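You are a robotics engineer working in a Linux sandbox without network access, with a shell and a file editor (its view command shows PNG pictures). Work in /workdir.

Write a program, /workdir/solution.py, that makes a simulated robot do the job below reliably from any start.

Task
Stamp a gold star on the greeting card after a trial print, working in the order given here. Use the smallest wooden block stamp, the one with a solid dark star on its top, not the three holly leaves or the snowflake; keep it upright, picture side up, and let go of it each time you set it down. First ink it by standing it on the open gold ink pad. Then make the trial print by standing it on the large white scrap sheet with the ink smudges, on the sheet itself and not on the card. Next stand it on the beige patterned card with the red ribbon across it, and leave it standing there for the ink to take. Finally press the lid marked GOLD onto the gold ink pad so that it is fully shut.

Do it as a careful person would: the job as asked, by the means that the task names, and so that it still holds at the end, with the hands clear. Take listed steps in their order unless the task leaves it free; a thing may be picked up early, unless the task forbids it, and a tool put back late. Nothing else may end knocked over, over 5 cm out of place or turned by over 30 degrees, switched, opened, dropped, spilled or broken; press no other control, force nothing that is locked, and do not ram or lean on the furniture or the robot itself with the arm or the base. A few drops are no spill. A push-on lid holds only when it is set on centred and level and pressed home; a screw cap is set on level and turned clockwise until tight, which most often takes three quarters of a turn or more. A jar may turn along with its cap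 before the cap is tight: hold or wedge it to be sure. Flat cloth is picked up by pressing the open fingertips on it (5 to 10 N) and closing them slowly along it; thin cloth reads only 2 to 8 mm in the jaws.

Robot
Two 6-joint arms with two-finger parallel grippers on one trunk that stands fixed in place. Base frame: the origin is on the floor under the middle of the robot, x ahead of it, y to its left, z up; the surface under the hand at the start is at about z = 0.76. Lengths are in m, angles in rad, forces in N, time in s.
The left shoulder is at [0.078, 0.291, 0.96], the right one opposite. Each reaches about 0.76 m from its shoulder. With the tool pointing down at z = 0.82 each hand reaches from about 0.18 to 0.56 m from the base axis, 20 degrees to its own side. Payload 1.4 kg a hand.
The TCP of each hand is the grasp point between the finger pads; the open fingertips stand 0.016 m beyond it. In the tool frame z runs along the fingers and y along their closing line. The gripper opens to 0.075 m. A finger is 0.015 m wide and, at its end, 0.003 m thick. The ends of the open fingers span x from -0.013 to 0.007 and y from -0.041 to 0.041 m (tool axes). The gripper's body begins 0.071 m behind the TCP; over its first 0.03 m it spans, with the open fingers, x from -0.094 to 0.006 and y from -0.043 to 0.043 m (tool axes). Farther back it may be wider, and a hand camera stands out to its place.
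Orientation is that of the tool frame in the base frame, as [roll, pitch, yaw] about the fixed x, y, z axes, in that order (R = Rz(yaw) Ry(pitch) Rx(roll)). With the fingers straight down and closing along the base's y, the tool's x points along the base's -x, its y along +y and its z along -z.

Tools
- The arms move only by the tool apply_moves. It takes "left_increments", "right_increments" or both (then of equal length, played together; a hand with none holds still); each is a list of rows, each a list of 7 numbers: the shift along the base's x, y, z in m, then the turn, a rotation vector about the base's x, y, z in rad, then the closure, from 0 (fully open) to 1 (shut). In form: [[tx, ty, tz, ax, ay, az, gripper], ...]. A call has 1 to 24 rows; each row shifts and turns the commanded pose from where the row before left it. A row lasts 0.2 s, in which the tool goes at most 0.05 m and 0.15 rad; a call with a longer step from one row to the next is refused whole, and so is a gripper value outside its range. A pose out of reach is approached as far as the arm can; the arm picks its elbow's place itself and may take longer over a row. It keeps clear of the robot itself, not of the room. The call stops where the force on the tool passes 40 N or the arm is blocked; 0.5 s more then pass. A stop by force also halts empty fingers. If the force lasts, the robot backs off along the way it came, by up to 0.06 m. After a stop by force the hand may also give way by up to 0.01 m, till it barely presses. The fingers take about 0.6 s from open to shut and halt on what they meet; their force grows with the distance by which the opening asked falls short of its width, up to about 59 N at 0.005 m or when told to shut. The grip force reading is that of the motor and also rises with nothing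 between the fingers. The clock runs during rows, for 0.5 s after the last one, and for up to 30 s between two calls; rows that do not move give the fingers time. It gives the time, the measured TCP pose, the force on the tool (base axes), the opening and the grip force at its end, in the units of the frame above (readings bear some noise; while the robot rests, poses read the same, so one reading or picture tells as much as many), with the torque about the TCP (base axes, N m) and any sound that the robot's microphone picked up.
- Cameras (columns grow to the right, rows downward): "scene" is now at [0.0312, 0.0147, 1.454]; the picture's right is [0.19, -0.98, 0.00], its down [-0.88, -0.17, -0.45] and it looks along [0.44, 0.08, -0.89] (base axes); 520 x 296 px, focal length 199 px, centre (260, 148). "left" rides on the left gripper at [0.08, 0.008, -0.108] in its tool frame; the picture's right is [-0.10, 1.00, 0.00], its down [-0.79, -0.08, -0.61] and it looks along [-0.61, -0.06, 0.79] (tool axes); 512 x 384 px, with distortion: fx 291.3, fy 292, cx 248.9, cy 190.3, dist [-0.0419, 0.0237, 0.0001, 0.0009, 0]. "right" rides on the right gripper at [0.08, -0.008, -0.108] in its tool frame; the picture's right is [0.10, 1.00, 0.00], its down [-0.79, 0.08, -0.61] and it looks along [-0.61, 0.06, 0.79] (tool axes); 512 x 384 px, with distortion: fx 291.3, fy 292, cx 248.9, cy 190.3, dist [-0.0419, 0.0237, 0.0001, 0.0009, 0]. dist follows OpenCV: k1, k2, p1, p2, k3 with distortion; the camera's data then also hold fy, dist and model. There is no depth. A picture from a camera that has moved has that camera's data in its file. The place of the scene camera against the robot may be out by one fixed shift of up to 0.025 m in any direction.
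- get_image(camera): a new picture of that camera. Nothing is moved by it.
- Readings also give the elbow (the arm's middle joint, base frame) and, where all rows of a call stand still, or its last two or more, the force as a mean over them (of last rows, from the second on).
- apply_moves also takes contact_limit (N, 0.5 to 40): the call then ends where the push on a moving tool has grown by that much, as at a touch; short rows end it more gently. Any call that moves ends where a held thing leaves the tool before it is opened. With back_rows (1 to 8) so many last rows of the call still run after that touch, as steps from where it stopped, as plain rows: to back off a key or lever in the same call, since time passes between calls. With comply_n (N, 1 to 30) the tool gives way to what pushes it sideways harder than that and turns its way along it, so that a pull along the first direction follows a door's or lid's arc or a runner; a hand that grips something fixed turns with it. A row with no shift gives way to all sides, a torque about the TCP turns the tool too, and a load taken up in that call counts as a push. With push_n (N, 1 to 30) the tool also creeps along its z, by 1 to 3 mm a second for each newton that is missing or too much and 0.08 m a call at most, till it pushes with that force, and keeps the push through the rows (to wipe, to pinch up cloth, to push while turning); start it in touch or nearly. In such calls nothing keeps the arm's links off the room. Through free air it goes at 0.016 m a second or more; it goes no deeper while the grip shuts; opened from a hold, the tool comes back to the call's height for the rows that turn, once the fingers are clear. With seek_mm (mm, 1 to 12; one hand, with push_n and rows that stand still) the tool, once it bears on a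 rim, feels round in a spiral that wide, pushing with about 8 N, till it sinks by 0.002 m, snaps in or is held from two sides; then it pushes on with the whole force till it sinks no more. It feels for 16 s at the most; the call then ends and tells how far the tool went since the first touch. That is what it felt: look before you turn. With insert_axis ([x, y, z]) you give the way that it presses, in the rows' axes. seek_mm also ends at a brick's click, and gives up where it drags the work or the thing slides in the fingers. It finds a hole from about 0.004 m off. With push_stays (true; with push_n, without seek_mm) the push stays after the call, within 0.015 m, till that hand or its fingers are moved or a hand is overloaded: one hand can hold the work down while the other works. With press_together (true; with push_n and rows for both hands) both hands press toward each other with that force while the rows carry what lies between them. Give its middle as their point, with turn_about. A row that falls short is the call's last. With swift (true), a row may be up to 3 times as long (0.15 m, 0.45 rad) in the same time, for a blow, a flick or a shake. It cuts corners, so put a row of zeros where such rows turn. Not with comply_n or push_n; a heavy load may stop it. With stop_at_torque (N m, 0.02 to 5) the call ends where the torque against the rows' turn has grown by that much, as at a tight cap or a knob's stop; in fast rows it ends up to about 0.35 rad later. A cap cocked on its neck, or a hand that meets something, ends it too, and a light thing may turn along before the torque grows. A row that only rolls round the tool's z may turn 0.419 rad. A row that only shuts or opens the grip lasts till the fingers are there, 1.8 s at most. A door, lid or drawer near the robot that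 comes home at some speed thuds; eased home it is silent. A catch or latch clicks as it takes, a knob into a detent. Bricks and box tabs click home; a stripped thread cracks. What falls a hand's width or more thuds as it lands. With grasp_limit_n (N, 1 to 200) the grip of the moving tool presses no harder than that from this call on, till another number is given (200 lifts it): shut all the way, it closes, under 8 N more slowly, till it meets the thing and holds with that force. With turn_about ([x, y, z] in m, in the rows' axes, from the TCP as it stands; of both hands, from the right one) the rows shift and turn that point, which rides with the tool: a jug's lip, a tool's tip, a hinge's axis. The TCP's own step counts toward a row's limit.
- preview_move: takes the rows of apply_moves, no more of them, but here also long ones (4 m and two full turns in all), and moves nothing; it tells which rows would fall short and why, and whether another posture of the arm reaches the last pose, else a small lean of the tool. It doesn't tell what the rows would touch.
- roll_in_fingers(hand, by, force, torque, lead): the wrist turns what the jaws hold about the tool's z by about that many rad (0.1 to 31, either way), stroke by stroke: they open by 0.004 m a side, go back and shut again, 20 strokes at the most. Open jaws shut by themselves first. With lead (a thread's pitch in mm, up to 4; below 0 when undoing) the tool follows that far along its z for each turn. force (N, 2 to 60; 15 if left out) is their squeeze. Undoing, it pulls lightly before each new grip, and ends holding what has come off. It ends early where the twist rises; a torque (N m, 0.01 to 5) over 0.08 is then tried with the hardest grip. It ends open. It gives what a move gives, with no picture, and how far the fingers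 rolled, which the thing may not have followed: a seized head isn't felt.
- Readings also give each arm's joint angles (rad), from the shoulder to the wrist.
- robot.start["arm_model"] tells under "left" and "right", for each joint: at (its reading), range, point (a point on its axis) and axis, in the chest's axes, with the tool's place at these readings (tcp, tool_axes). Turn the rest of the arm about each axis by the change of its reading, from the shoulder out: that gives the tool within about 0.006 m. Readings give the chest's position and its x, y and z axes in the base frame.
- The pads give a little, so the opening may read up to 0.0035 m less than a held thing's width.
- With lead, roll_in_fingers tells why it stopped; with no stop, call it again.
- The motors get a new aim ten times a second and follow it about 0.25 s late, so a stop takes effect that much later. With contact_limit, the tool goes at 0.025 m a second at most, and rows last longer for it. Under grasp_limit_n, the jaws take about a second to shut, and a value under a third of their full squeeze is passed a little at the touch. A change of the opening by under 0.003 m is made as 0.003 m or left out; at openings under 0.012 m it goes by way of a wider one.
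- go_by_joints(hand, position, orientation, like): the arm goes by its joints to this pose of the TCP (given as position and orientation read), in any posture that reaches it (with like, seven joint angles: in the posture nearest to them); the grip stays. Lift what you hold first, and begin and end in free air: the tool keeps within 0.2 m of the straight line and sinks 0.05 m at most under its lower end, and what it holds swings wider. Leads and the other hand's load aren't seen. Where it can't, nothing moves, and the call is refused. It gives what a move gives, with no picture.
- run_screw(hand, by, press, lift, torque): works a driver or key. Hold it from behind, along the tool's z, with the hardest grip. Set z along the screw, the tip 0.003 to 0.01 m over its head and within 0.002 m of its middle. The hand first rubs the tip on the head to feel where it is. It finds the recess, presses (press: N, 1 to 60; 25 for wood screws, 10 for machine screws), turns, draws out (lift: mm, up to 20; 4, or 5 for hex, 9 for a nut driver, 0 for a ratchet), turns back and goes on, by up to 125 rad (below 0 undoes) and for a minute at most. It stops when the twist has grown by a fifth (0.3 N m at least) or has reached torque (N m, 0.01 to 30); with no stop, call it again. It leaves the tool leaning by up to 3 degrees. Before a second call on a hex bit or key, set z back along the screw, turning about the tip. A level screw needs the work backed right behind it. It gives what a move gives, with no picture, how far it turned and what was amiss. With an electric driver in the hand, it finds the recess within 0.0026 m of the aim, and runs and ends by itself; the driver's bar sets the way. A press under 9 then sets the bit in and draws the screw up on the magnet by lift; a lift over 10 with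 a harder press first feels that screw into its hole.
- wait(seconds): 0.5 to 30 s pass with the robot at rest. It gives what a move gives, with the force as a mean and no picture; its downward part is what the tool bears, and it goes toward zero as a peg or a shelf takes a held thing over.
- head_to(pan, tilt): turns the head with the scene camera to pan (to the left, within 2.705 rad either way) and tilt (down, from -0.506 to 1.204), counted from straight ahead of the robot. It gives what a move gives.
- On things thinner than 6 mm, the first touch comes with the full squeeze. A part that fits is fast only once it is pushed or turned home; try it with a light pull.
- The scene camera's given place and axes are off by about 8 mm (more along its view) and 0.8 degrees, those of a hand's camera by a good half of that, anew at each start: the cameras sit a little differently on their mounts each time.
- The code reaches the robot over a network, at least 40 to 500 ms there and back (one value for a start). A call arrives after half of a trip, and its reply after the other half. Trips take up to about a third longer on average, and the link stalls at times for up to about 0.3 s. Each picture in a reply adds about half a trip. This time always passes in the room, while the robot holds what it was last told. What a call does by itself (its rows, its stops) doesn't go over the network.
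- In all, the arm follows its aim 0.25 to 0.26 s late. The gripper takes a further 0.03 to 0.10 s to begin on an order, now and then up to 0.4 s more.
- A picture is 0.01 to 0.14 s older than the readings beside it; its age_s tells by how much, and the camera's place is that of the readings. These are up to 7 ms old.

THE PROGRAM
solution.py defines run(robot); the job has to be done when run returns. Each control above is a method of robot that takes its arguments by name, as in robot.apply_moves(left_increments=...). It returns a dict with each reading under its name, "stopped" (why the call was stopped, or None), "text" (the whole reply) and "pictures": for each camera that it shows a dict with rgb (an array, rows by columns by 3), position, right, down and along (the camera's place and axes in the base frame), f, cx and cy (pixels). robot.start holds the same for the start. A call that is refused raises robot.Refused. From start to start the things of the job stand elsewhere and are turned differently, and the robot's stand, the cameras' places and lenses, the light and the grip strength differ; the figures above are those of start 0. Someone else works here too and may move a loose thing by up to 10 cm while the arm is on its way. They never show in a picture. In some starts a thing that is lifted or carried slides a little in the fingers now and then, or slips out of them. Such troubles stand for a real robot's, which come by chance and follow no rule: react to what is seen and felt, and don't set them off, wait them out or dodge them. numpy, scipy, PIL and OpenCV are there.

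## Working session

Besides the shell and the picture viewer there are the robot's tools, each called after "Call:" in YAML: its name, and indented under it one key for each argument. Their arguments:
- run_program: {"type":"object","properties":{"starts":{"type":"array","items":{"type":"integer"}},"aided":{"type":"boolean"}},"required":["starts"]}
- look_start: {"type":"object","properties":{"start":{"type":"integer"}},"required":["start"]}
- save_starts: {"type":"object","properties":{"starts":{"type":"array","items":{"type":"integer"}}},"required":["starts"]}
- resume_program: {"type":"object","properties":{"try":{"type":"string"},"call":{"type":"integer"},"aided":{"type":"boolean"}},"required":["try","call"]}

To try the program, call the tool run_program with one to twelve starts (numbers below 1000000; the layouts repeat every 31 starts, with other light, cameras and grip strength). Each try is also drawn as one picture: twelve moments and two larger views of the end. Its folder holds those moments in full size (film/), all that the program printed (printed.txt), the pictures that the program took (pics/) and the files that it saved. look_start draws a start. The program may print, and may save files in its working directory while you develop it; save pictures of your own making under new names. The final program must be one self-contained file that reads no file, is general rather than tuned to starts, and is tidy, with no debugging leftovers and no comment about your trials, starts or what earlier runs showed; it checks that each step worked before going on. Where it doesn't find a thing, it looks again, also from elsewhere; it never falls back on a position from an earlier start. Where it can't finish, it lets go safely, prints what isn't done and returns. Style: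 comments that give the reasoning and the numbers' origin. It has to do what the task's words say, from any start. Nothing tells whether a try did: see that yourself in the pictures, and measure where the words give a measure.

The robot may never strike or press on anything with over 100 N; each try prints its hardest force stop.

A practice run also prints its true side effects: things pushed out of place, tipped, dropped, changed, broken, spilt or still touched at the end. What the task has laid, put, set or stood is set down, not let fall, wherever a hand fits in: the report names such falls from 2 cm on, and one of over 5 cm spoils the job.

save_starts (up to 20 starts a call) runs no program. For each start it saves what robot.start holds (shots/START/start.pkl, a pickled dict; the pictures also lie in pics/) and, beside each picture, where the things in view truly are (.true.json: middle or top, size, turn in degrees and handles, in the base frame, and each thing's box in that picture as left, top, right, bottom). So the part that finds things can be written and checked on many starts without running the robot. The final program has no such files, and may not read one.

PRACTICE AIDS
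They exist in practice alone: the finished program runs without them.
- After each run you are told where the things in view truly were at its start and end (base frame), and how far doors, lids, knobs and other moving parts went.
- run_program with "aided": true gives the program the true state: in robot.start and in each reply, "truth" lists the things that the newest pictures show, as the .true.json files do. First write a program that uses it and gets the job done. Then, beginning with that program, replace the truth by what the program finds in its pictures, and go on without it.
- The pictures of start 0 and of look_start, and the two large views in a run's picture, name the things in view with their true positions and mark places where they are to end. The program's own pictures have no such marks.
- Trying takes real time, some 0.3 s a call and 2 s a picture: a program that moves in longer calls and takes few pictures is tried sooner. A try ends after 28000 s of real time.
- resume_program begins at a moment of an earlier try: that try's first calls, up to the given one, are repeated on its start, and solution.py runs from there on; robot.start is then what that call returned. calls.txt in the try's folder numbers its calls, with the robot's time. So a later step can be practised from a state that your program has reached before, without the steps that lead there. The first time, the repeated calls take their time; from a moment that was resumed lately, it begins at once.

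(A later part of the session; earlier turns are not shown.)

View /workdir/view/a.png

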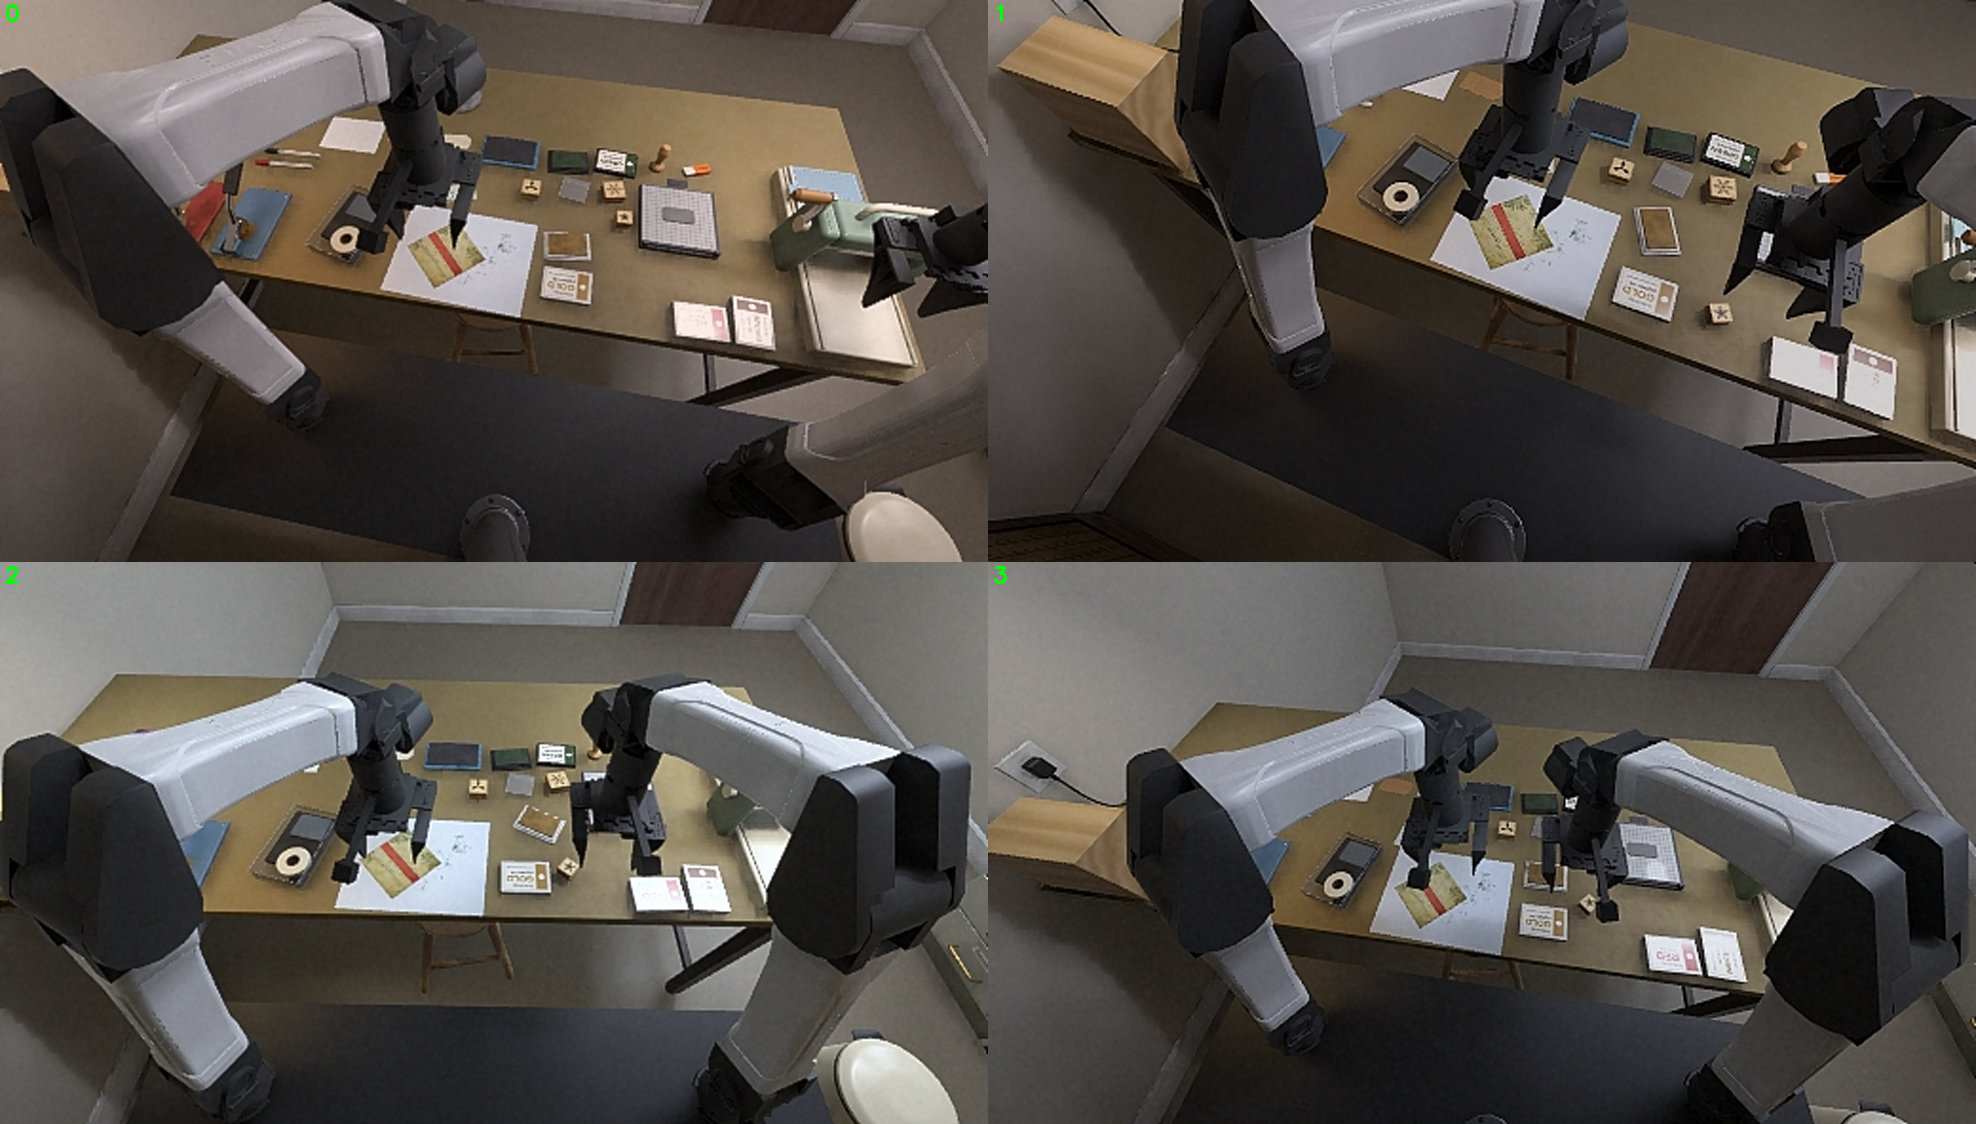

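View /workdir/view/b.png

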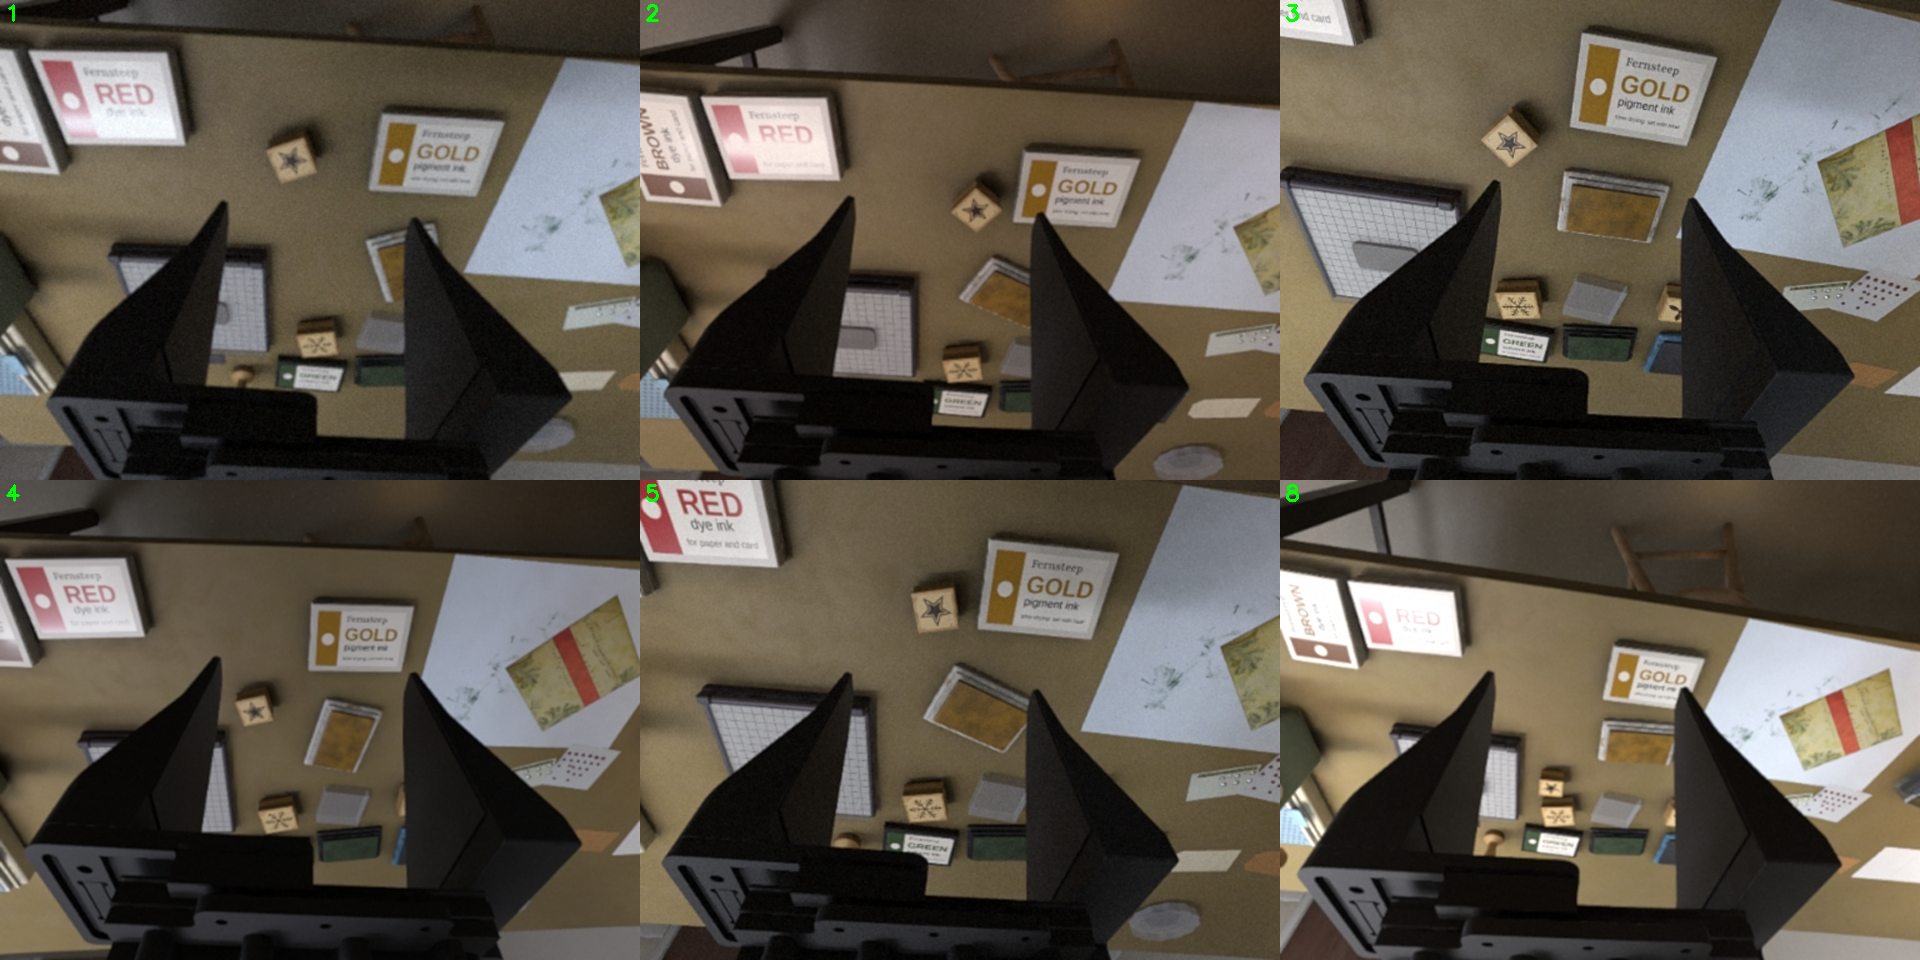

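View /workdir/view/c.png

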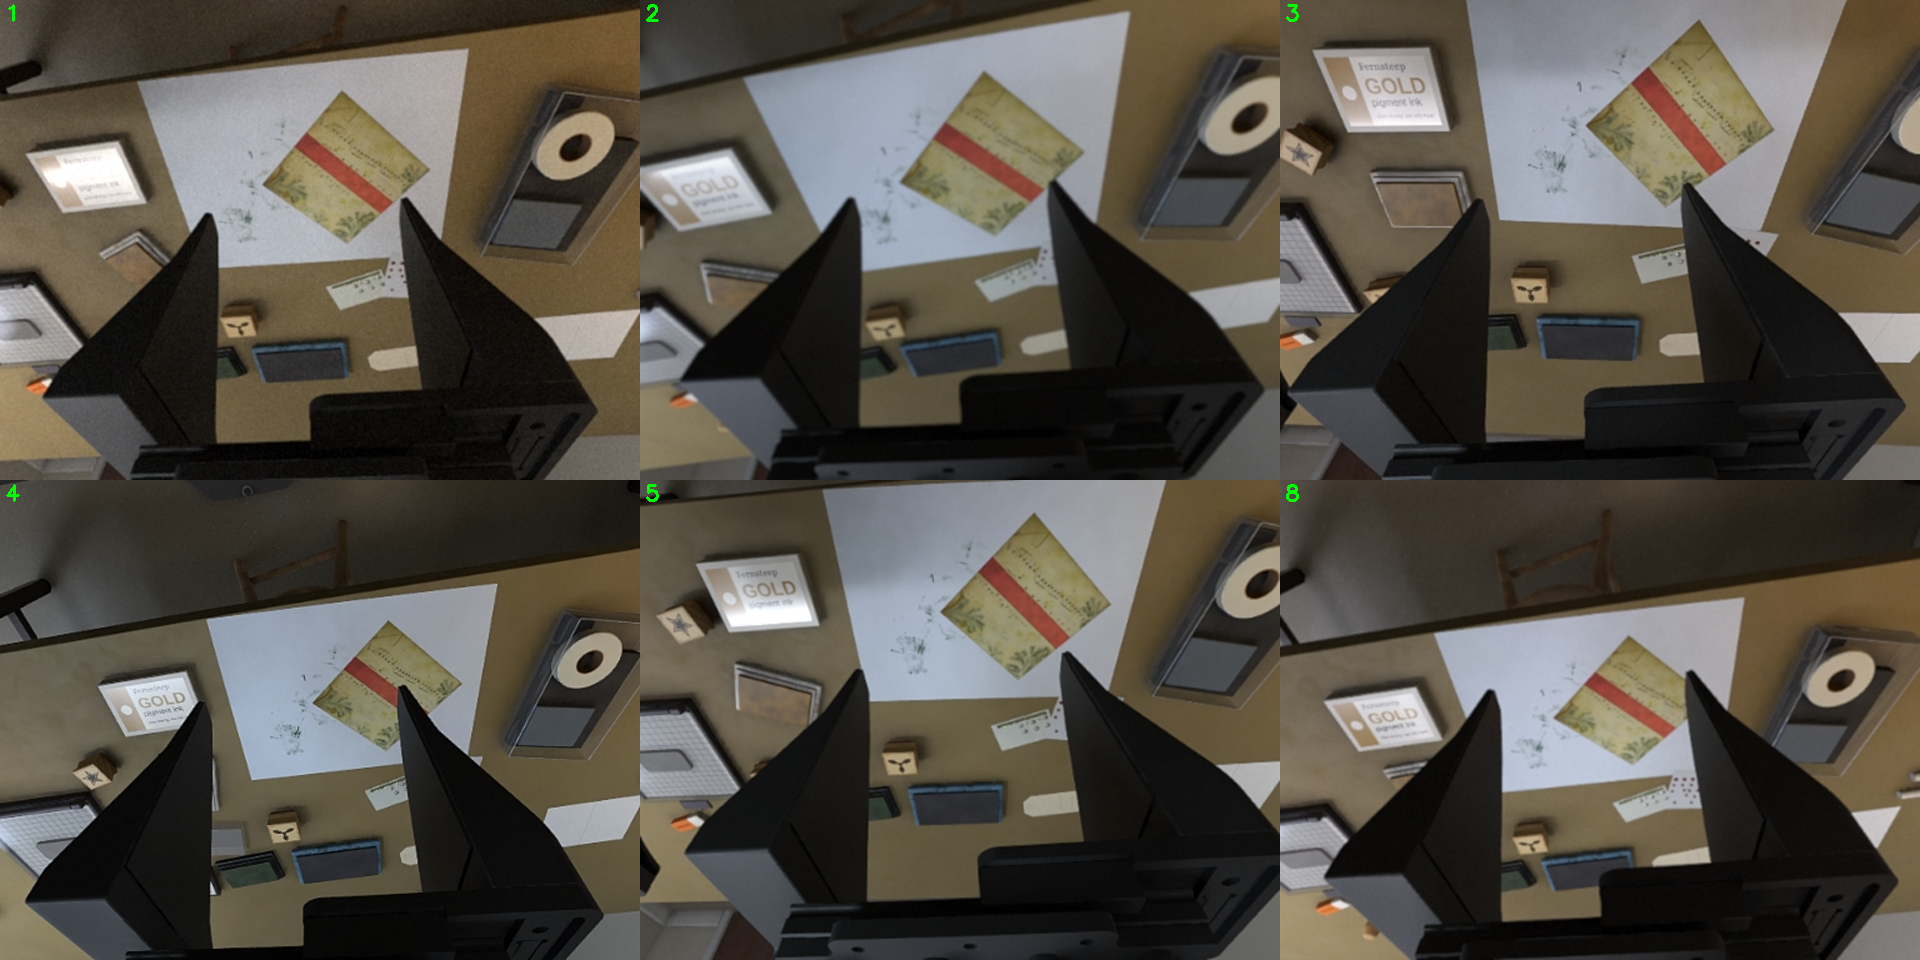

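Call:
look_start:
  start: 3

```text
t: 0.0
left_position: [0.3132, 0.1108, 0.9761]
left_orientation: [-3.133, -0.004, 3.138]
left_ft_force: [-0.1, 0.6, 0.6]
left_ft_torque: [0.01, -0.01, 0.01]
left_width: 0.075
left_gripper_force: 0.1
left_joint angles: [0.564, 0.307, 0.0, 1.485, 1.347, 1.562, 0.559]
left_elbow: [0.1441, 0.2469, 1.2118]
right_position: [0.3173, -0.1006, 0.9414]
right_orientation: [3.134, 0.0, -3.14]
right_ft_force: [0.4, -0.7, 0.3]
right_ft_torque: [0.02, -0.04, -0.01]
right_width: 0.075
right_gripper_force: 0.0
right_joint angles: [0.581, 0.346, 0.0, 1.571, 1.222, 1.564, 0.579]
right_elbow: [0.1522, -0.2402, 1.208]
chest position: [-0.0001, -0.0001, 0.9601]
chest axes: [[1.0, 0.0, 0.0], [0.0, 1.0, 0.0], [0.0, 0.0, 1.0]]
head pan, tilt: [0.143, 0.991]
pictures: runs/003_start3/pics/000_scene.png, runs/003_start3/pics/000_right.png, runs/003_start3/pics/000_left.png
```

View /workdir/runs/003_start3/pics/000_right.png

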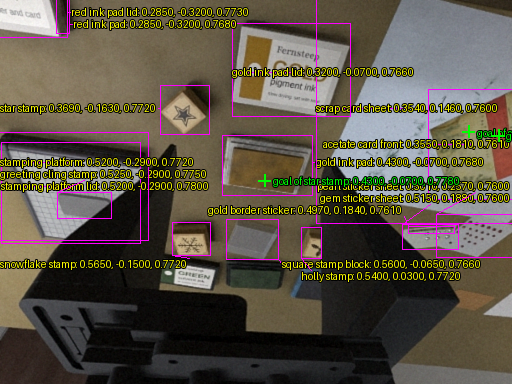

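```bash
cd /workdir; cat > /tmp/a.py <<'E'
import pickle, json, glob, numpy as np
A={}
for s in range(31):
    T={}
    for c in ['scene','left','right']:
        for t in json.load(open(f'shots/{s}/pics/000_{c}.true.json'))['things']: T[t['name']]=t
    d=pickle.load(open(f'shots/{s}/start.pkl','rb'))
    sh=np.array(T['scrap card sheet']['centre'])-[0.404,0.146,0.76]
    f=lambda n:(T[n]['centre'][:2],T[n]['yaw']) if n in T else None
    print(s,np.round(sh,2),f('star stamp'),f('gold ink pad'),f('gold ink pad lid'),d['head pan, tilt'], d['pictures']['right']['f'],d['pictures']['scene']['f'])
    for n,t in T.items():
        A.setdefault(n,[]).append((np.round(np.array(t['centre'])-sh,3).tolist(),t.get('size'),t.get('yaw'),t.get('foot_top_z')))
for n,v in A.items():
    c=np.array([a[0] for a in v])
    print(n,len(v),v[0],c.std(0).round(3))
E
python3 /tmp/a.py; ls runs/003_start3
```

```text
0 [0. 0. 0.] ([0.544, -0.174], -86.0) ([0.462, -0.063], 97.0) ([0.37, -0.07], 90.0) [0.188, 1.107] 291.3 199.2
1 [ 0.   -0.05  0.  ] ([0.374, -0.236], -67.0) ([0.496, -0.112], 23.0) ([0.37, -0.12], 90.0) [0.375, 1.182] 291.3 231.7
2 [0.05 0.   0.  ] ([0.437, -0.154], -39.0) ([0.552, -0.104], 63.0) ([0.42, -0.07], 90.0) [0.009, 0.984] 291.3 207.9
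3 [-0.05  0.    0.  ] ([0.369, -0.163], 138.0) ([0.43, -0.07], 90.0) ([0.32, -0.07], 90.0) [0.143, 0.991] 291.3 178.6
4 [0. 0. 0.] ([0.445, -0.174], 105.0) ([0.495, -0.075], -13.0) ([0.37, -0.07], 90.0) [0.084, 1.201] 291.3 180.8
5 [-0.05  0.05  0.  ] ([0.338, -0.103], -77.0) ([0.441, -0.052], -113.0) ([0.32, -0.02], 90.0) [0.023, 1.124] 291.3 213.3
6 [0.05 0.   0.  ] ([0.512, -0.169], -38.0) ([0.543, -0.084], -9.0) ([0.42, -0.07], 90.0) [0.466, 1.072] 291.3 179.3
7 [0.   0.05 0.  ] ([0.498, -0.097], -178.0) ([0.48, -0.02], 90.0) ([0.37, -0.02], 90.0) [0.162, 1.112] 291.3 184.8
8 [0.05 0.   0.  ] ([0.603, -0.165], -88.0) ([0.52, -0.062], 93.0) ([0.42, -0.07], 90.0) [-0.192, 0.979] 291.3 199.7
9 [-0.05 -0.05  0.  ] ([0.434, -0.221], 25.0) ([0.43, -0.12], 90.0) ([0.32, -0.12], 90.0) [0.332, 1.201] 291.3 196.6
10 [0. 0. 0.] ([0.462, -0.169], 138.0) ([0.484, -0.055], 73.0) None [0.003, 0.915] 291.3 213.4
11 [0. 0. 0.] ([0.403, -0.185], -14.0) ([0.526, -0.076], -89.0) None [0.363, 1.201] 291.3 214.0
12 [ 0.   -0.05  0.  ] ([0.39, -0.199], 179.0) ([0.511, -0.184], -105.0) ([0.37, -0.12], 90.0) [0.082, 0.941] 291.3 202.7
13 [ 0.   -0.05  0.  ] ([0.472, -0.213], 59.0) ([0.468, -0.102], 103.0) ([0.37, -0.12], 90.0) [-0.105, 1.121] 291.3 236.9
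14 [0. 0. 0.] ([0.445, -0.156], -109.0) ([0.493, -0.053], -14.0) ([0.37, -0.07], 90.0) [-0.108, 1.201] 291.3 216.0
15 [0.05 0.   0.  ] ([0.577, -0.158], -114.0) ([0.557, -0.079], -3.0) ([0.42, -0.07], 90.0) [0.091, 0.852] 291.3 185.6
16 [-0.05 -0.05  0.  ] ([0.357, -0.229], -87.0) ([0.425, -0.112], 116.0) ([0.32, -0.12], 90.0) [0.045, 1.009] 291.3 242.5
17 [0. 0. 0.] ([0.392, -0.167], 113.0) ([0.493, -0.109], 71.0) ([0.37, -0.07], 90.0) [-0.326, 1.044] 291.3 184.6
18 [ 0.   -0.05  0.  ] ([0.449, -0.212], 13.0) ([0.508, -0.129], 86.0) ([0.37, -0.12], 90.0) [-0.103, 1.108] 291.3 207.7
19 [-0.05  0.05  0.  ] ([0.331, -0.117], 58.0) ([0.422, -0.089], 8.0) ([0.32, -0.02], 90.0) [0.096, 0.923] 291.3 185.6
20 [0. 0. 0.] ([0.434, -0.187], 92.0) ([0.501, -0.059], -75.0) ([0.37, -0.07], 90.0) [-0.304, 1.0] 291.3 182.6
21 [0.05 0.   0.  ] ([0.401, -0.174], -95.0) ([0.542, -0.063], 46.0) ([0.42, -0.07], 90.0) [0.199, 1.049] 291.3 236.0
22 [0.05 0.   0.  ] ([0.495, -0.173], 3.0) ([0.554, -0.061], -140.0) ([0.42, -0.07], 90.0) [-0.073, 1.065] 291.3 185.7
23 [-0.05  0.05  0.  ] ([0.407, -0.113], 21.0) ([0.425, -0.011], 27.0) ([0.32, -0.02], 90.0) [0.176, 1.126] 291.3 185.6
24 [0.05 0.   0.  ] ([0.583, -0.17], -70.0) ([0.506, -0.07], 92.0) ([0.42, -0.07], 90.0) [-0.099, 1.082] 291.3 184.1
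25 [0. 0. 0.] ([0.432, -0.172], -57.0) ([0.48, -0.07], 90.0) ([0.37, -0.07], 90.0) [0.012, 1.103] 291.3 242.9
26 [0. 0. 0.] ([0.461, -0.168], 169.0) ([0.494, -0.072], 47.0) ([0.37, -0.07], 90.0) [0.372, 0.998] 291.3 242.7
27 [0.   0.05 0.  ] ([0.548, -0.125], -39.0) ([0.477, -0.036], -12.0) None [0.356, 0.969] 291.3 239.1
28 [0. 0. 0.] ([0.499, -0.176], -1.0) ([0.501, -0.081], 28.0) None [0.086, 1.201] 291.3 206.7
29 [0. 0. 0.] ([0.438, -0.177], -155.0) ([0.481, -0.079], -69.0) ([0.37, -0.07], 90.0) [0.482, 0.93] 291.3 203.0
30 [ 0.   -0.05  0.  ] ([0.5, -0.183], -157.0) ([0.483, -0.097], -14.0) None [-0.276, 1.124] 291.3 188.2
star stamp 31 ([0.544, -0.174, 0.772], [0.032, 0.032, 0.024], -86.0, [0.76, 0.784]) [0.054 0.012 0.   ]
gold ink pad 31 ([0.462, -0.063, 0.768], [0.096, 0.068, 0.016], 97.0, [0.76, 0.775]) [0.015 0.022 0.   ]
scrap card sheet 31 ([0.404, 0.146, 0.76], [0.279, 0.216, 0.0], 88.0, [0.76, 0.76]) [0. 0. 0.]
acetate card front 31 ([0.405, 0.181, 0.761], [0.118, 0.122, 0.001], 43.0, [0.76, 0.761]) [0. 0. 0.]
brown ink pad lid 25 ([0.35, -0.415, 0.773], [0.096, 0.068, 0.012], 178.0, [0.767, 0.779]) [0. 0. 0.]
brown ink pad 22 ([0.35, -0.415, 0.768], [0.096, 0.068, 0.016], 178.0, [0.76, 0.775]) [0. 0. 0.]
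embossing machine crank 12 ([0.525, -0.456, 0.906], None, None, None) [0. 0. 0.]
embossing machine roller 9 ([0.525, -0.595, 0.824], None, None, None) [0. 0. 0.]
embossing machine 9 ([0.525, -0.595, 0.849], [0.23, 0.43, 0.177], 90.0, [0.76, 0.937]) [0. 0. 0.]
red ink pad lid 31 ([0.335, -0.32, 0.773], [0.096, 0.068, 0.012], 92.0, [0.767, 0.779]) [0. 0. 0.]
red ink pad 29 ([0.335, -0.32, 0.768], [0.096, 0.068, 0.016], 92.0, [0.76, 0.775]) [0. 0. 0.]
navy eraser block 28 ([0.357, 0.37, 0.77], [0.028, 0.028, 0.012], 76.0, [0.764, 0.776]) [0. 0. 0.]
white foam tape roll 28 ([0.386, 0.381, 0.782], [0.062, 0.062, 0.012], 77.0, [0.776, 0.788]) [0. 0. 0.]
gold ink pad lid 26 ([0.37, -0.07, 0.766], [0.096, 0.068, 0.012], 90.0, [0.76, 0.772]) [0. 0. 0.]
gold border sticker 29 ([0.547, 0.184, 0.761], [0.062, 0.005, 0.0], 108.0, [0.761, 0.761]) [0. 0. 0.]
grey sanding block 23 ([0.469, 0.37, 0.78], [0.07, 0.055, 0.009], 78.0, [0.776, 0.785]) [0. 0. 0.]
stamping platform lid 9 ([0.57, -0.29, 0.78], None, None, None) [0. 0. 0.]
stamping platform 5 ([0.57, -0.29, 0.772], [0.16, 0.17, 0.025], 90.0, [0.76, 0.785]) [0. 0. 0.]
greeting cling stamp 6 ([0.575, -0.29, 0.775], [0.066, 0.036, 0.006], 90.0, [0.772, 0.778]) [0. 0. 0.]
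gem sticker sheet 22 ([0.565, 0.188, 0.76], [0.072, 0.046, 0.0], 108.0, [0.76, 0.761]) [0. 0. 0.]
clear plastic tray 16 ([0.43, 0.387, 0.775], [0.105, 0.17, 0.031], 76.0, [0.76, 0.791]) [0. 0. 0.]
black foam stamping mat 10 ([0.445, 0.385, 0.77], [0.096, 0.128, 0.012], 77.0, [0.764, 0.776]) [0. 0. 0.]
square stamp block 5 ([0.61, -0.065, 0.766], [0.06, 0.06, 0.013], 81.0, [0.76, 0.773]) [0. 0. 0.]
snowflake stamp 5 ([0.615, -0.15, 0.772], [0.045, 0.045, 0.024], 102.0, [0.76, 0.784]) [0. 0. 0.]
holly stamp 7 ([0.59, 0.03, 0.772], [0.04, 0.04, 0.024], 90.0, [0.76, 0.784]) [0. 0. 0.]
pearl sticker sheet 16 ([0.551, 0.257, 0.76], [0.079, 0.072, 0.0], 80.0, [0.76, 0.761]) [0. 0. 0.]
pics
```

```bash
mkdir -p /workdir/dev; cd /workdir; cat > dev/kin.py <<'E'
import numpy as np
from scipy.spatial.transform import Rotation as Rot
def rv(v): return Rot.from_rotvec(v).as_matrix()
class Arm:
    def __init__(s,m,chest):
        s.at=np.array(m['at']); s.rng=np.array(m['range']); s.pt=np.array(m['point'])+chest; s.ax=np.array(m['axis'])
        s.tcp=np.array(m['tcp'])+chest; s.R0=Rot.from_matrix(np.array(m['tool_axes']).T).as_matrix()
        s.idx=[0,1,3,4,5,6]
    def fk(s,q):
        R=np.eye(3); t=np.zeros(3); P=[];A=[]
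        for i in s.idx:
            a=s.ax[i]/np.linalg.norm(s.ax[i])
            P.append(R@s.pt[i]+t);A.append(R@a)
            Ri=rv(a*(q[i]-s.at[i]))
            t=t+R@(s.pt[i]-Ri@s.pt[i]); R=R@Ri
        return R@s.tcp+t, R@s.R0, np.array(P), np.array(A)
    def ik(s,p,R,q0=None):
        q=np.array(s.at if q0 is None else q0,float)
        lo=s.rng[:,0].copy(); lo[3]=0.26
        for it in range(60):
            pp,RR,P,A=s.fk(q)
            e=np.r_[p-pp,0.3*Rot.from_matrix(R@RR.T).as_rotvec()]
            if np.linalg.norm(e)<1e-4: break
            J=np.vstack([np.cross(A,pp-P).T,0.3*A.T])
            dq=np.linalg.solve(J.T@J+1e-4*np.eye(6),J.T@e)
            dq*=min(1,0.4/np.abs(dq).max())
            q[s.idx]+=dq; q=np.clip(q,lo,s.rng[:,1])
        return q,np.linalg.norm(e)
def tool(heading,lean=0):
    R=np.diag([-1.,1,-1])
    return rv([0,0,heading])@rv([0,-lean,0])@R
E
cat > /tmp/c.py <<'E'
import sys; sys.path.insert(0,'dev')
from kin import *
import pickle,json
for s in range(31):
    T={}
    for c in ['scene','left','right']:
        for t in json.load(open(f'shots/{s}/pics/000_{c}.true.json'))['things']: T[t['name']]=t
    d=pickle.load(open(f'shots/{s}/start.pkl','rb'))
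    out=[]
    for hand in ['right','left']:
        arm=Arm(d['arm_model'][hand],np.array(d['chest position']))
        t=T['gold ink pad']; p=np.array(t['centre']); p[2]=0.80
        for h in [t['yaw'],t['yaw']+180]:
            h=(h+180)%360-180
            for lean in [0,5,-5,10,-10,15,-15,20,-20,25,-25,30,-30,35,40]:
                az=np.arctan2(*(p-arm.pt[0])[1::-1])
                q,e=arm.ik(p,tool(np.radians(h),np.radians(lean)))
                if e<1e-3 and q[3]>0.55 and abs(q[6])<2.0:
                    out.append(f'{hand[0]} h={h:.0f} lean={lean} el={q[3]:.2f} roll={q[6]:.2f}');break
    print(s,t['centre'][:2],out)
E
python3 /tmp/c.py
```

```text
0 [0.462, -0.063] ['r h=97 lean=0 el=1.07 roll=-1.08', 'r h=-83 lean=0 el=1.35 roll=1.89', 'l h=-83 lean=20 el=0.78 roll=-0.70']
1 [0.496, -0.112] ['r h=23 lean=0 el=0.66 roll=0.01']
2 [0.552, -0.104] ['r h=63 lean=15 el=0.72 roll=-0.70']
3 [0.43, -0.07] ['r h=90 lean=0 el=1.28 roll=-0.93', 'r h=-90 lean=-10 el=1.71 roll=1.98', 'l h=-90 lean=15 el=0.80 roll=-0.77']
4 [0.495, -0.075] ['r h=-13 lean=5 el=0.82 roll=0.67', 'l h=-13 lean=25 el=0.65 roll=0.47']
5 [0.441, -0.052] ['r h=67 lean=0 el=1.01 roll=-0.54', 'l h=-113 lean=10 el=0.63 roll=-1.20', 'l h=67 lean=0 el=0.85 roll=1.83']
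6 [0.543, -0.084] ['r h=-9 lean=15 el=0.75 roll=0.56', 'l h=-9 lean=40 el=0.81 roll=0.46']
7 [0.48, -0.02] ['r h=90 lean=5 el=0.66 roll=-0.93', 'r h=-90 lean=-25 el=1.46 roll=1.99', 'l h=-90 lean=15 el=0.69 roll=-0.90']
8 [0.52, -0.062] ['r h=93 lean=10 el=0.64 roll=-1.11', 'r h=-87 lean=0 el=0.90 roll=1.92', 'l h=-87 lean=35 el=0.67 roll=-0.84']
9 [0.43, -0.12] ['r h=90 lean=0 el=1.48 roll=-1.03', 'r h=-90 lean=0 el=1.71 roll=1.92', 'l h=-90 lean=25 el=0.75 roll=-0.71']
10 [0.484, -0.055] ['r h=73 lean=0 el=0.58 roll=-0.69', 'l h=73 lean=-15 el=0.67 roll=1.83', 'l h=-107 lean=30 el=0.56 roll=-1.20']
11 [0.526, -0.076] ['r h=-89 lean=0 el=0.92 roll=1.92', 'r h=91 lean=10 el=0.66 roll=-1.11', 'l h=-89 lean=40 el=0.62 roll=-0.85']
12 [0.511, -0.184] ['r h=-105 lean=0 el=1.39 roll=2.00', 'r h=75 lean=0 el=1.04 roll=-0.98']
13 [0.468, -0.102] ['r h=103 lean=0 el=1.24 roll=-1.25', 'r h=-77 lean=0 el=1.39 roll=1.70', 'l h=-77 lean=25 el=0.62 roll=-0.55']
14 [0.493, -0.053] ['r h=-14 lean=5 el=0.71 roll=0.72', 'l h=-14 lean=20 el=0.59 roll=0.43']
15 [0.557, -0.079] ['r h=-3 lean=20 el=0.83 roll=0.46', 'l h=-3 lean=40 el=0.58 roll=0.55']
16 [0.425, -0.112] ['r h=116 lean=0 el=1.60 roll=-1.44', 'r h=-64 lean=0 el=1.61 roll=1.49', 'l h=-64 lean=20 el=0.78 roll=-0.26']
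17 [0.493, -0.109] ['r h=71 lean=0 el=0.87 roll=-0.76']
18 [0.508, -0.129] ['r h=86 lean=0 el=0.93 roll=-1.06', 'r h=-94 lean=0 el=1.26 roll=1.92']
19 [0.422, -0.089] ['r h=8 lean=0 el=1.29 roll=0.35', 'l h=8 lean=15 el=0.62 roll=0.95']
20 [0.501, -0.059] ['r h=-75 lean=0 el=0.99 roll=1.72', 'r h=105 lean=0 el=0.73 roll=-1.25', 'l h=-75 lean=25 el=0.66 roll=-0.61']
21 [0.542, -0.063] ['r h=46 lean=15 el=0.65 roll=-0.34']
22 [0.554, -0.061] ['r h=40 lean=20 el=0.80 roll=-0.24']
23 [0.425, -0.011] ['r h=27 lean=0 el=0.81 roll=0.18', 'l h=27 lean=0 el=0.94 roll=1.10', 'l h=-153 lean=0 el=1.25 roll=-1.88']
24 [0.506, -0.07] ['r h=92 lean=0 el=0.59 roll=-1.05', 'r h=-88 lean=0 el=1.08 roll=1.93', 'l h=-88 lean=35 el=0.78 roll=-0.83']
25 [0.48, -0.07] ['r h=90 lean=0 el=0.90 roll=-0.99', 'r h=-90 lean=0 el=1.29 roll=1.99', 'l h=-90 lean=25 el=0.65 roll=-0.84']
26 [0.494, -0.072] ['r h=47 lean=5 el=0.76 roll=-0.32']
27 [0.477, -0.036] ['r h=-12 lean=5 el=0.79 roll=0.73', 'l h=-12 lean=15 el=0.66 roll=0.46']
28 [0.501, -0.081] ['r h=28 lean=5 el=0.71 roll=-0.03']
29 [0.481, -0.079] ['r h=-69 lean=0 el=1.19 roll=1.60', 'r h=111 lean=0 el=1.10 roll=-1.36', 'l h=-69 lean=25 el=0.78 roll=-0.46']
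30 [0.483, -0.097] ['r h=-14 lean=0 el=0.88 roll=0.64', 'l h=-14 lean=30 el=0.83 roll=0.49']
```

```bash
cd /workdir; cat > solution.py <<'E'
import numpy as np, pickle, time
from scipy.spatial.transform import Rotation as Rot
def rv(v): return Rot.from_rotvec(v).as_matrix()
def tool(heading,lean=0):
    return rv([0,0,heading])@rv([0,-lean,0])@np.diag([-1.,1,-1])
LOG=[]
class H:
    def __init__(s,robot,name):
        s.robot=robot;s.n=name;r=robot.start
        s.p=np.array(r[name+'_position']);s.R=Rot.from_euler('xyz',r[name+'_orientation']).as_matrix();s.g=0
    def go(s,p,R,g=None,step=0.03,**kw):
        p=np.array(p,float)
        if g is not None: s.g=g
        d=p-s.p;w=Rot.from_matrix(R@s.R.T).as_rotvec()
        n=int(max(1,np.ceil(np.linalg.norm(d)/step),np.ceil(np.linalg.norm(w)/0.12)))
        t=time.time()
        r=s.robot.apply_moves(**{s.n+'_increments':[[*(d/n),*(w/n),s.g]]*n},**kw)
        s.p=p;s.R=R
        Rm=Rot.from_euler('xyz',r[s.n+'_orientation']).as_matrix()
        print('go',p.round(4),'err mm',((np.array(r[s.n+'_position'])-p)*1000).round(1),'deg',np.degrees(Rot.from_matrix(Rm@R.T).as_rotvec()).round(2),'F',r[s.n+'_ft_force'],r['stopped'],list(r['pictures']),'t',r['t'],round(time.time()-t,2))
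        LOG.append(dict(r,cmd=(p,R)))
        return r
    def look(s):
        r=s.robot.get_image(camera=s.n);LOG.append(r);return r
def run(robot):
    T={t['name']:t for t in robot.start['truth']}
    LOG.append(robot.start)
    R=H(robot,'right');L=H(robot,'left')
    r=L.go([0.25,0.35,0.98],L.R); print(r['text']); print(r.keys())
    pad=np.array(T['gold ink pad']['centre']);lid=np.array(T['gold ink pad lid']['centre']);st=np.array(T['star stamp']['centre'])
    R.go([*pad[:2],0.92],tool(0)); r=R.look(); print(r['text']); print(r.keys())
    R.go([*pad[:2],0.85],tool(0)); R.look()
    R.go([*pad[:2],0.82],tool(0)); R.look()
    R.go([*pad[:2],0.85],tool(np.pi/2)); R.look()
    R.go([*pad[:2],0.82],tool(np.pi/2)); R.look()
    R.go([*lid[:2],0.85],tool(np.pi/2)); R.look()
    R.go([*lid[:2],0.82],tool(np.pi/2)); R.look()
    for k in range(5):
        R.go(R.p+[0.002,0,0],R.R); R.look()
    for k in range(5):
        R.go(R.p+[-0.002,0,0],R.R); R.look()
    R.go([*st[:2],0.85],tool(0.5)); R.look()
    R.go([*st[:2],0.82],tool(0.5)); R.look()
    R.go([0.33,0.03,0.82],tool(0.5)); R.look()
    R.go(R.p,R.R,g=0.5); R.look()
    R.go(R.p,R.R,g=1); R.look()
    pickle.dump(LOG,open('log.pkl','wb'))
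E
```

```text
(no output)
```

Call:
run_program:
  starts: [3]
  aided: true

```text
start 3: the program ran to its end; ended at 40 s after 45 calls; force stops 0; side effects: none; picture: runs/004_start3/film.png
truly, at the start (base frame, m): star stamp middle [0.369, -0.163, 0.772], turned 138.0 degrees; gold ink pad middle [0.43, -0.07, 0.768], turned 90.0 degrees; scrap card sheet middle [0.354, 0.146, 0.76], turned 88.0 degrees; acetate card front middle [0.355, 0.181, 0.761], turned 43.0 degrees; gold ink pad lid middle [0.32, -0.07, 0.766], turned 90.0 degrees; red ink pad lid middle [0.285, -0.32, 0.773], turned 92.0 degrees; red ink pad middle [0.285, -0.32, 0.768], turned 92.0 degrees; gold border sticker middle [0.497, 0.184, 0.761], turned 108.0 degrees; square stamp block middle [0.56, -0.065, 0.766], turned 81.0 degrees; snowflake stamp middle [0.565, -0.15, 0.772], turned 102.0 degrees; holly stamp middle [0.54, 0.03, 0.772], turned 90.0 degrees; gem sticker sheet middle [0.515, 0.188, 0.76], turned 108.0 degrees; stamping platform lid middle [0.52, -0.29, 0.78], turned to -0.2 degrees (shut 0.0, open 115.0); pearl sticker sheet middle [0.501, 0.257, 0.76], turned 80.0 degrees; greeting cling stamp middle [0.525, -0.29, 0.775], turned 90.0 degrees; stamping platform middle [0.52, -0.29, 0.772], turned 90.0 degrees
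truly, at the end (base frame, m): star stamp middle [0.369, -0.163, 0.772], turned 138.0 degrees; gold ink pad middle [0.43, -0.07, 0.768], turned 90.0 degrees; scrap card sheet middle [0.354, 0.146, 0.76], turned 88.0 degrees; acetate card front middle [0.355, 0.181, 0.761], turned 43.0 degrees; gold ink pad lid middle [0.32, -0.07, 0.766], turned 90.0 degrees; holly stamp middle [0.54, 0.03, 0.772], turned 90.0 degrees; white foam tape roll middle [0.336, 0.381, 0.782], turned 77.0 degrees; navy eraser block middle [0.307, 0.37, 0.77], turned 76.0 degrees; gold border sticker middle [0.497, 0.184, 0.761], turned 108.0 degrees; clear plastic tray middle [0.38, 0.387, 0.775], turned 76.0 degrees; gem sticker sheet middle [0.515, 0.188, 0.76], turned 108.0 degrees; square stamp block middle [0.56, -0.065, 0.766], turned 81.0 degrees; black foam stamping mat middle [0.395, 0.385, 0.77], turned 77.0 degrees; grey sanding block middle [0.419, 0.37, 0.78], turned 78.0 degrees; pearl sticker sheet middle [0.501, 0.257, 0.76], turned 80.0 degrees; snowflake stamp middle [0.565, -0.15, 0.772], turned 102.0 degrees
truly, parts that move: stamping platform lid turns from 0 (shut) to 115 (open) degrees: -0.2 at the start, -0.2 to -0.2 on the way, -0.2 at the end
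 'pictures'])
go [ 0.43 -0.07  0.92] err mm [-0.6  2.5  3.8] deg [ 0.38 -0.23 -0.09] F [-13.1, -5.1, -3.1] None [] t 4.0 1.99
taken
dict_keys(['stopped', 'text', 'taken', 'truth', 'pictures'])
go [ 0.43 -0.07  0.85] err mm [1.4 3.6 4.8] deg [ 0.49 -0.4  -0.09] F [1.5, 1.7, 1.8] None [] t 5.7 1.58
go [ 0.43 -0.07  0.82] err mm [1.7 3.2 7.3] deg [ 0.61 -0.57 -0.09] F [3.7, 2.3, 1.4] None [] t 7.2 1.58
go [ 0.43 -0.07  0.85] err mm [-0.9 -1.6 -5.7] deg [-0.28  0.38 -0.47] F [9.2, 6.3, -0.2] None [] t 11.3 4.84
go [ 0.43 -0.07  0.82] err mm [2.6 1.6 6.5] deg [ 0.68 -1.01 -0.42] F [-0.5, -1.2, 1.6] None [] t 12.8 1.69
go [ 0.32 -0.07  0.85] err mm [ 0.8 -0.9 -3.6] deg [-0.29  0.43  0.22] F [5.7, 4.2, -0.9] None [] t 14.8 2.14
go [ 0.32 -0.07  0.82] err mm [2.9 2.3 4.2] deg [ 0.69 -0.49  0.21] F [0.9, -0.1, 1.7] None [] t 16.2 1.55
go [ 0.322 -0.07   0.82 ] err mm [1.1 1.3 2.8] deg [ 0.52 -0.43  0.1 ] F [-0.9, -1.4, 2.1] None [] t 17.6 1.41
go [ 0.324 -0.07   0.82 ] err mm [-0.5  0.5  2.6] deg [ 0.52 -0.26 -0.01] F [-1.7, -1.0, 1.4] None [] t 18.9 1.28
go [ 0.326 -0.07   0.82 ] err mm [-2.2  0.3  1. ] deg [ 0.29 -0.09 -0.01] F [-3.5, -3.5, 0.5] None [] t 20.2 1.35
go [ 0.328 -0.07   0.82 ] err mm [-2.1  0.9  1.8] deg [ 0.4  -0.32 -0.13] F [-3.9, -2.2, 0.5] None [] t 21.5 1.28
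go [ 0.33 -0.07  0.82] err mm [-2.3  0.3  0.9] deg [ 0.4  -0.21 -0.13] F [-5.4, -2.6, 0.7] None [] t 22.8 1.27
go [ 0.328 -0.07   0.82 ] err mm [-0.6  0.4  0.7] deg [ 0.29 -0.21 -0.13] F [0.7, -0.1, 0.5] None [] t 24.1 1.49
go [ 0.326 -0.07   0.82 ] err mm [1.1 0.9 0.9] deg [ 0.29 -0.21 -0.01] F [1.3, 0.6, 0.0] None [] t 25.4 1.51
go [ 0.324 -0.07   0.82 ] err mm [1.6 1.1 0.4] deg [ 0.29 -0.21  0.1 ] F [4.3, 2.4, 0.0] None [] t 26.8 1.48
go [ 0.322 -0.07   0.82 ] err mm [ 1.7  0.2 -1.1] deg [0.11 0.02 0.1 ] F [2.3, 1.9, 1.0] None [] t 28.1 1.0
go [ 0.32 -0.07  0.82] err mm [ 1.2 -1.4 -2.7] deg [-0.17  0.32  0.1 ] F [2.8, 2.2, -1.1] None [] t 29.4 1.21
go [ 0.369 -0.163  0.85 ] err mm [-2.3 -0.9 -4.2] deg [-0.47  0.79  0.78] F [-1.1, -1.2, -1.5] None [] t 32.4 2.78
go [ 0.369 -0.163  0.82 ] err mm [2.4 0.9 4.8] deg [ 0.07 -0.55  0.43] F [-0.1, 0.8, 1.7] None [] t 33.9 1.6
go [0.33 0.03 0.82] err mm [-1.  -0.8  1.6] deg [ 0.42 -0.1   0.26] F [-6.9, -10.3, 0.3] None [] t 36.4 2.55
go [0.33 0.03 0.82] err mm [-0.2 -0.1  2. ] deg [ 0.32 -0.15  0.26] F [-1.1, -1.4, 1.3] None [] t 38.0 1.54
go [0.33 0.03 0.82] err mm [-0.1 -0.2  1.9] deg [ 0.22 -0.21  0.26] F [-1.3, -1.6, 0.5] None [] t 39.5 1.66
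```

```bash
cd /workdir; ls runs/004_start3 runs/004_start3/pics; head -30 runs/004_start3/printed.txt; head -8 runs/004_start3/calls.txt; cat > dev/mont.py <<'E'
import sys,cv2,numpy as np,os
def mont(files,name,cols=3,sc=1.0,crop=None):
    ims=[]
    for f in files:
        im=cv2.imread(f)
        if crop: im=im[crop[1]:crop[3],crop[0]:crop[2]]
        im=cv2.resize(im,None,fx=sc,fy=sc,interpolation=cv2.INTER_CUBIC)
        cv2.putText(im,os.path.basename(f)[:-4],(5,18),0,0.55,(0,255,0),1)
        ims.append(im)
    h=max(i.shape[0] for i in ims);w=max(i.shape[1] for i in ims)
    ims=[cv2.copyMakeBorder(i,0,h-i.shape[0],0,w-i.shape[1],0) for i in ims]
    while len(ims)%cols: ims.append(ims[0]*0)
    cv2.imwrite(name,np.vstack([np.hstack(ims[i:i+cols]) for i in range(0,len(ims),cols)]))
if __name__=='__main__':
    mont(sys.argv[4:],sys.argv[1],int(sys.argv[2]),float(sys.argv[3]))
E
f=($(ls runs/004_start3/pics/*right.png)); python3 dev/mont.py view/a.png 3 1.25 ${f[2]} ${f[3]} ${f[5]} ${f[7]} ${f[19]} ${f[22]}
```

```text
runs/004_start3:
calls.txt
film
film.png
log.pkl
pics
printed.txt
solution.py

runs/004_start3/pics:
000_left.json
000_left.png
000_right.json
000_right.png
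000_scene.json
000_scene.png
003_right.json
003_right.png
006_right.json
006_right.png
008_right.json
008_right.png
011_right.json
011_right.png
013_right.json
013_right.png
015_right.json
015_right.png
017_right.json
017_right.png
020_right.json
020_right.png
022_right.json
022_right.png
024_right.json
024_right.png
026_right.json
026_right.png
029_right.json
029_right.png
031_right.json
031_right.png
033_right.json
033_right.png
036_right.json
036_right.png
038_right.json
038_right.png
040_right.json
040_right.png
043_right.json
043_right.png
045_right.json
045_right.png
047_right.json
047_right.png
050_right.json
050_right.png
052_right.json
052_right.png
go [0.25 0.35 0.98] err mm [ 3.9  1.9 -1.1] deg [ 0.58 -0.06  0.06] F [3.2, -0.5, 1.1] None [] t 2.5 3.09
t: 2.5
left_position: [0.2539, 0.3519, 0.9789]
left_orientation: [3.14, -0.003, 3.139]
left_ft_force: [3.2, -0.5, 1.1]
left_ft_torque: [0.07, -0.03, 0.06]
left_width: 0.075
left_gripper_force: 0.0
left_joint angles: [-0.213, -0.106, 0.0, 1.93, 1.319, 1.573, -0.215]
left_elbow: [0.0521, 0.2982, 1.2231]
right_position: [0.3173, -0.1006, 0.9414]
right_orientation: [3.134, 0.0, -3.14]
right_ft_force: [0.3, -0.2, 0.6]
right_ft_torque: [0.01, -0.03, 0.01]
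right_width: 0.075
right_gripper_force: 0.1
right_joint angles: [0.581, 0.346, 0.0, 1.571, 1.222, 1.564, 0.579]
right_elbow: [0.1522, -0.2402, 1.208]
left joints allow a turn about the tool's z of: [1.92, -2.443]
chest position: [-0.0001, -0.0001, 0.9601]
chest axes: [[1.0, 0.0, 0.0], [0.0, 1.0, 0.0], [0.0, 0.0, 1.0]]
head pan, tilt: [0.143, 0.991]
dict_keys(['stopped', 'text', 't', 'left_position', 'left_orientation', 'left_ft_force', 'left_ft_torque', 'left_width', 'left_gripper_force', 'left_joint angles', 'left_elbow', 'right_position', 'right_orientation', 'right_ft_force', 'right_ft_torque', 'right_width', 'right_gripper_force', 'right_joint angles', 'right_elbow', "left joints allow a turn about the tool's z of", 'chest position', 'chest axes', 'head pan, tilt', 'truth', 'pictures'])
go [ 0.43 -0.07  0.92] err mm [-0.6  2.5  3.8] deg [ 0.38 -0.23 -0.09] F [-13.1, -5.1, -3.1] None [] t 4.0 1.99
taken
dict_keys(['stopped', 'text', 'taken', 'truth', 'pictures'])
go [ 0.43 -0.07  0.85] err mm [1.4 3.6 4.8] deg [ 0.49 -0.4  -0.09] F [1.5, 1.7, 1.8] None [] t 5.7 1.58
go [ 0.43 -0.07  0.82] err mm [1.7 3.2 7.3] deg [ 0.61 -0.57 -0.09] F [3.7, 2.3, 1.4] None [] t 7.2 1.58
go [ 0.43 -0.07  0.85] err mm [-0.9 -1.6 -5.7] deg [-0.28  0.38 -0.47] F [9.2, 6.3, -0.2] None [] t 11.3 4.84
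go [ 0.43 -0.07  0.82] err mm [2.6 1.6 6.5] deg [ 0.68 -1.01 -0.42] F [-0.5, -1.2, 1.6] None [] t 12.8 1.69
1 2.5 s apply_moves
2 4.0 s apply_moves
3 4.2 s get_image
4 5.7 s apply_moves
5 5.9 s get_image
6 7.2 s apply_moves
7 7.5 s get_image
8 11.3 s apply_moves
```

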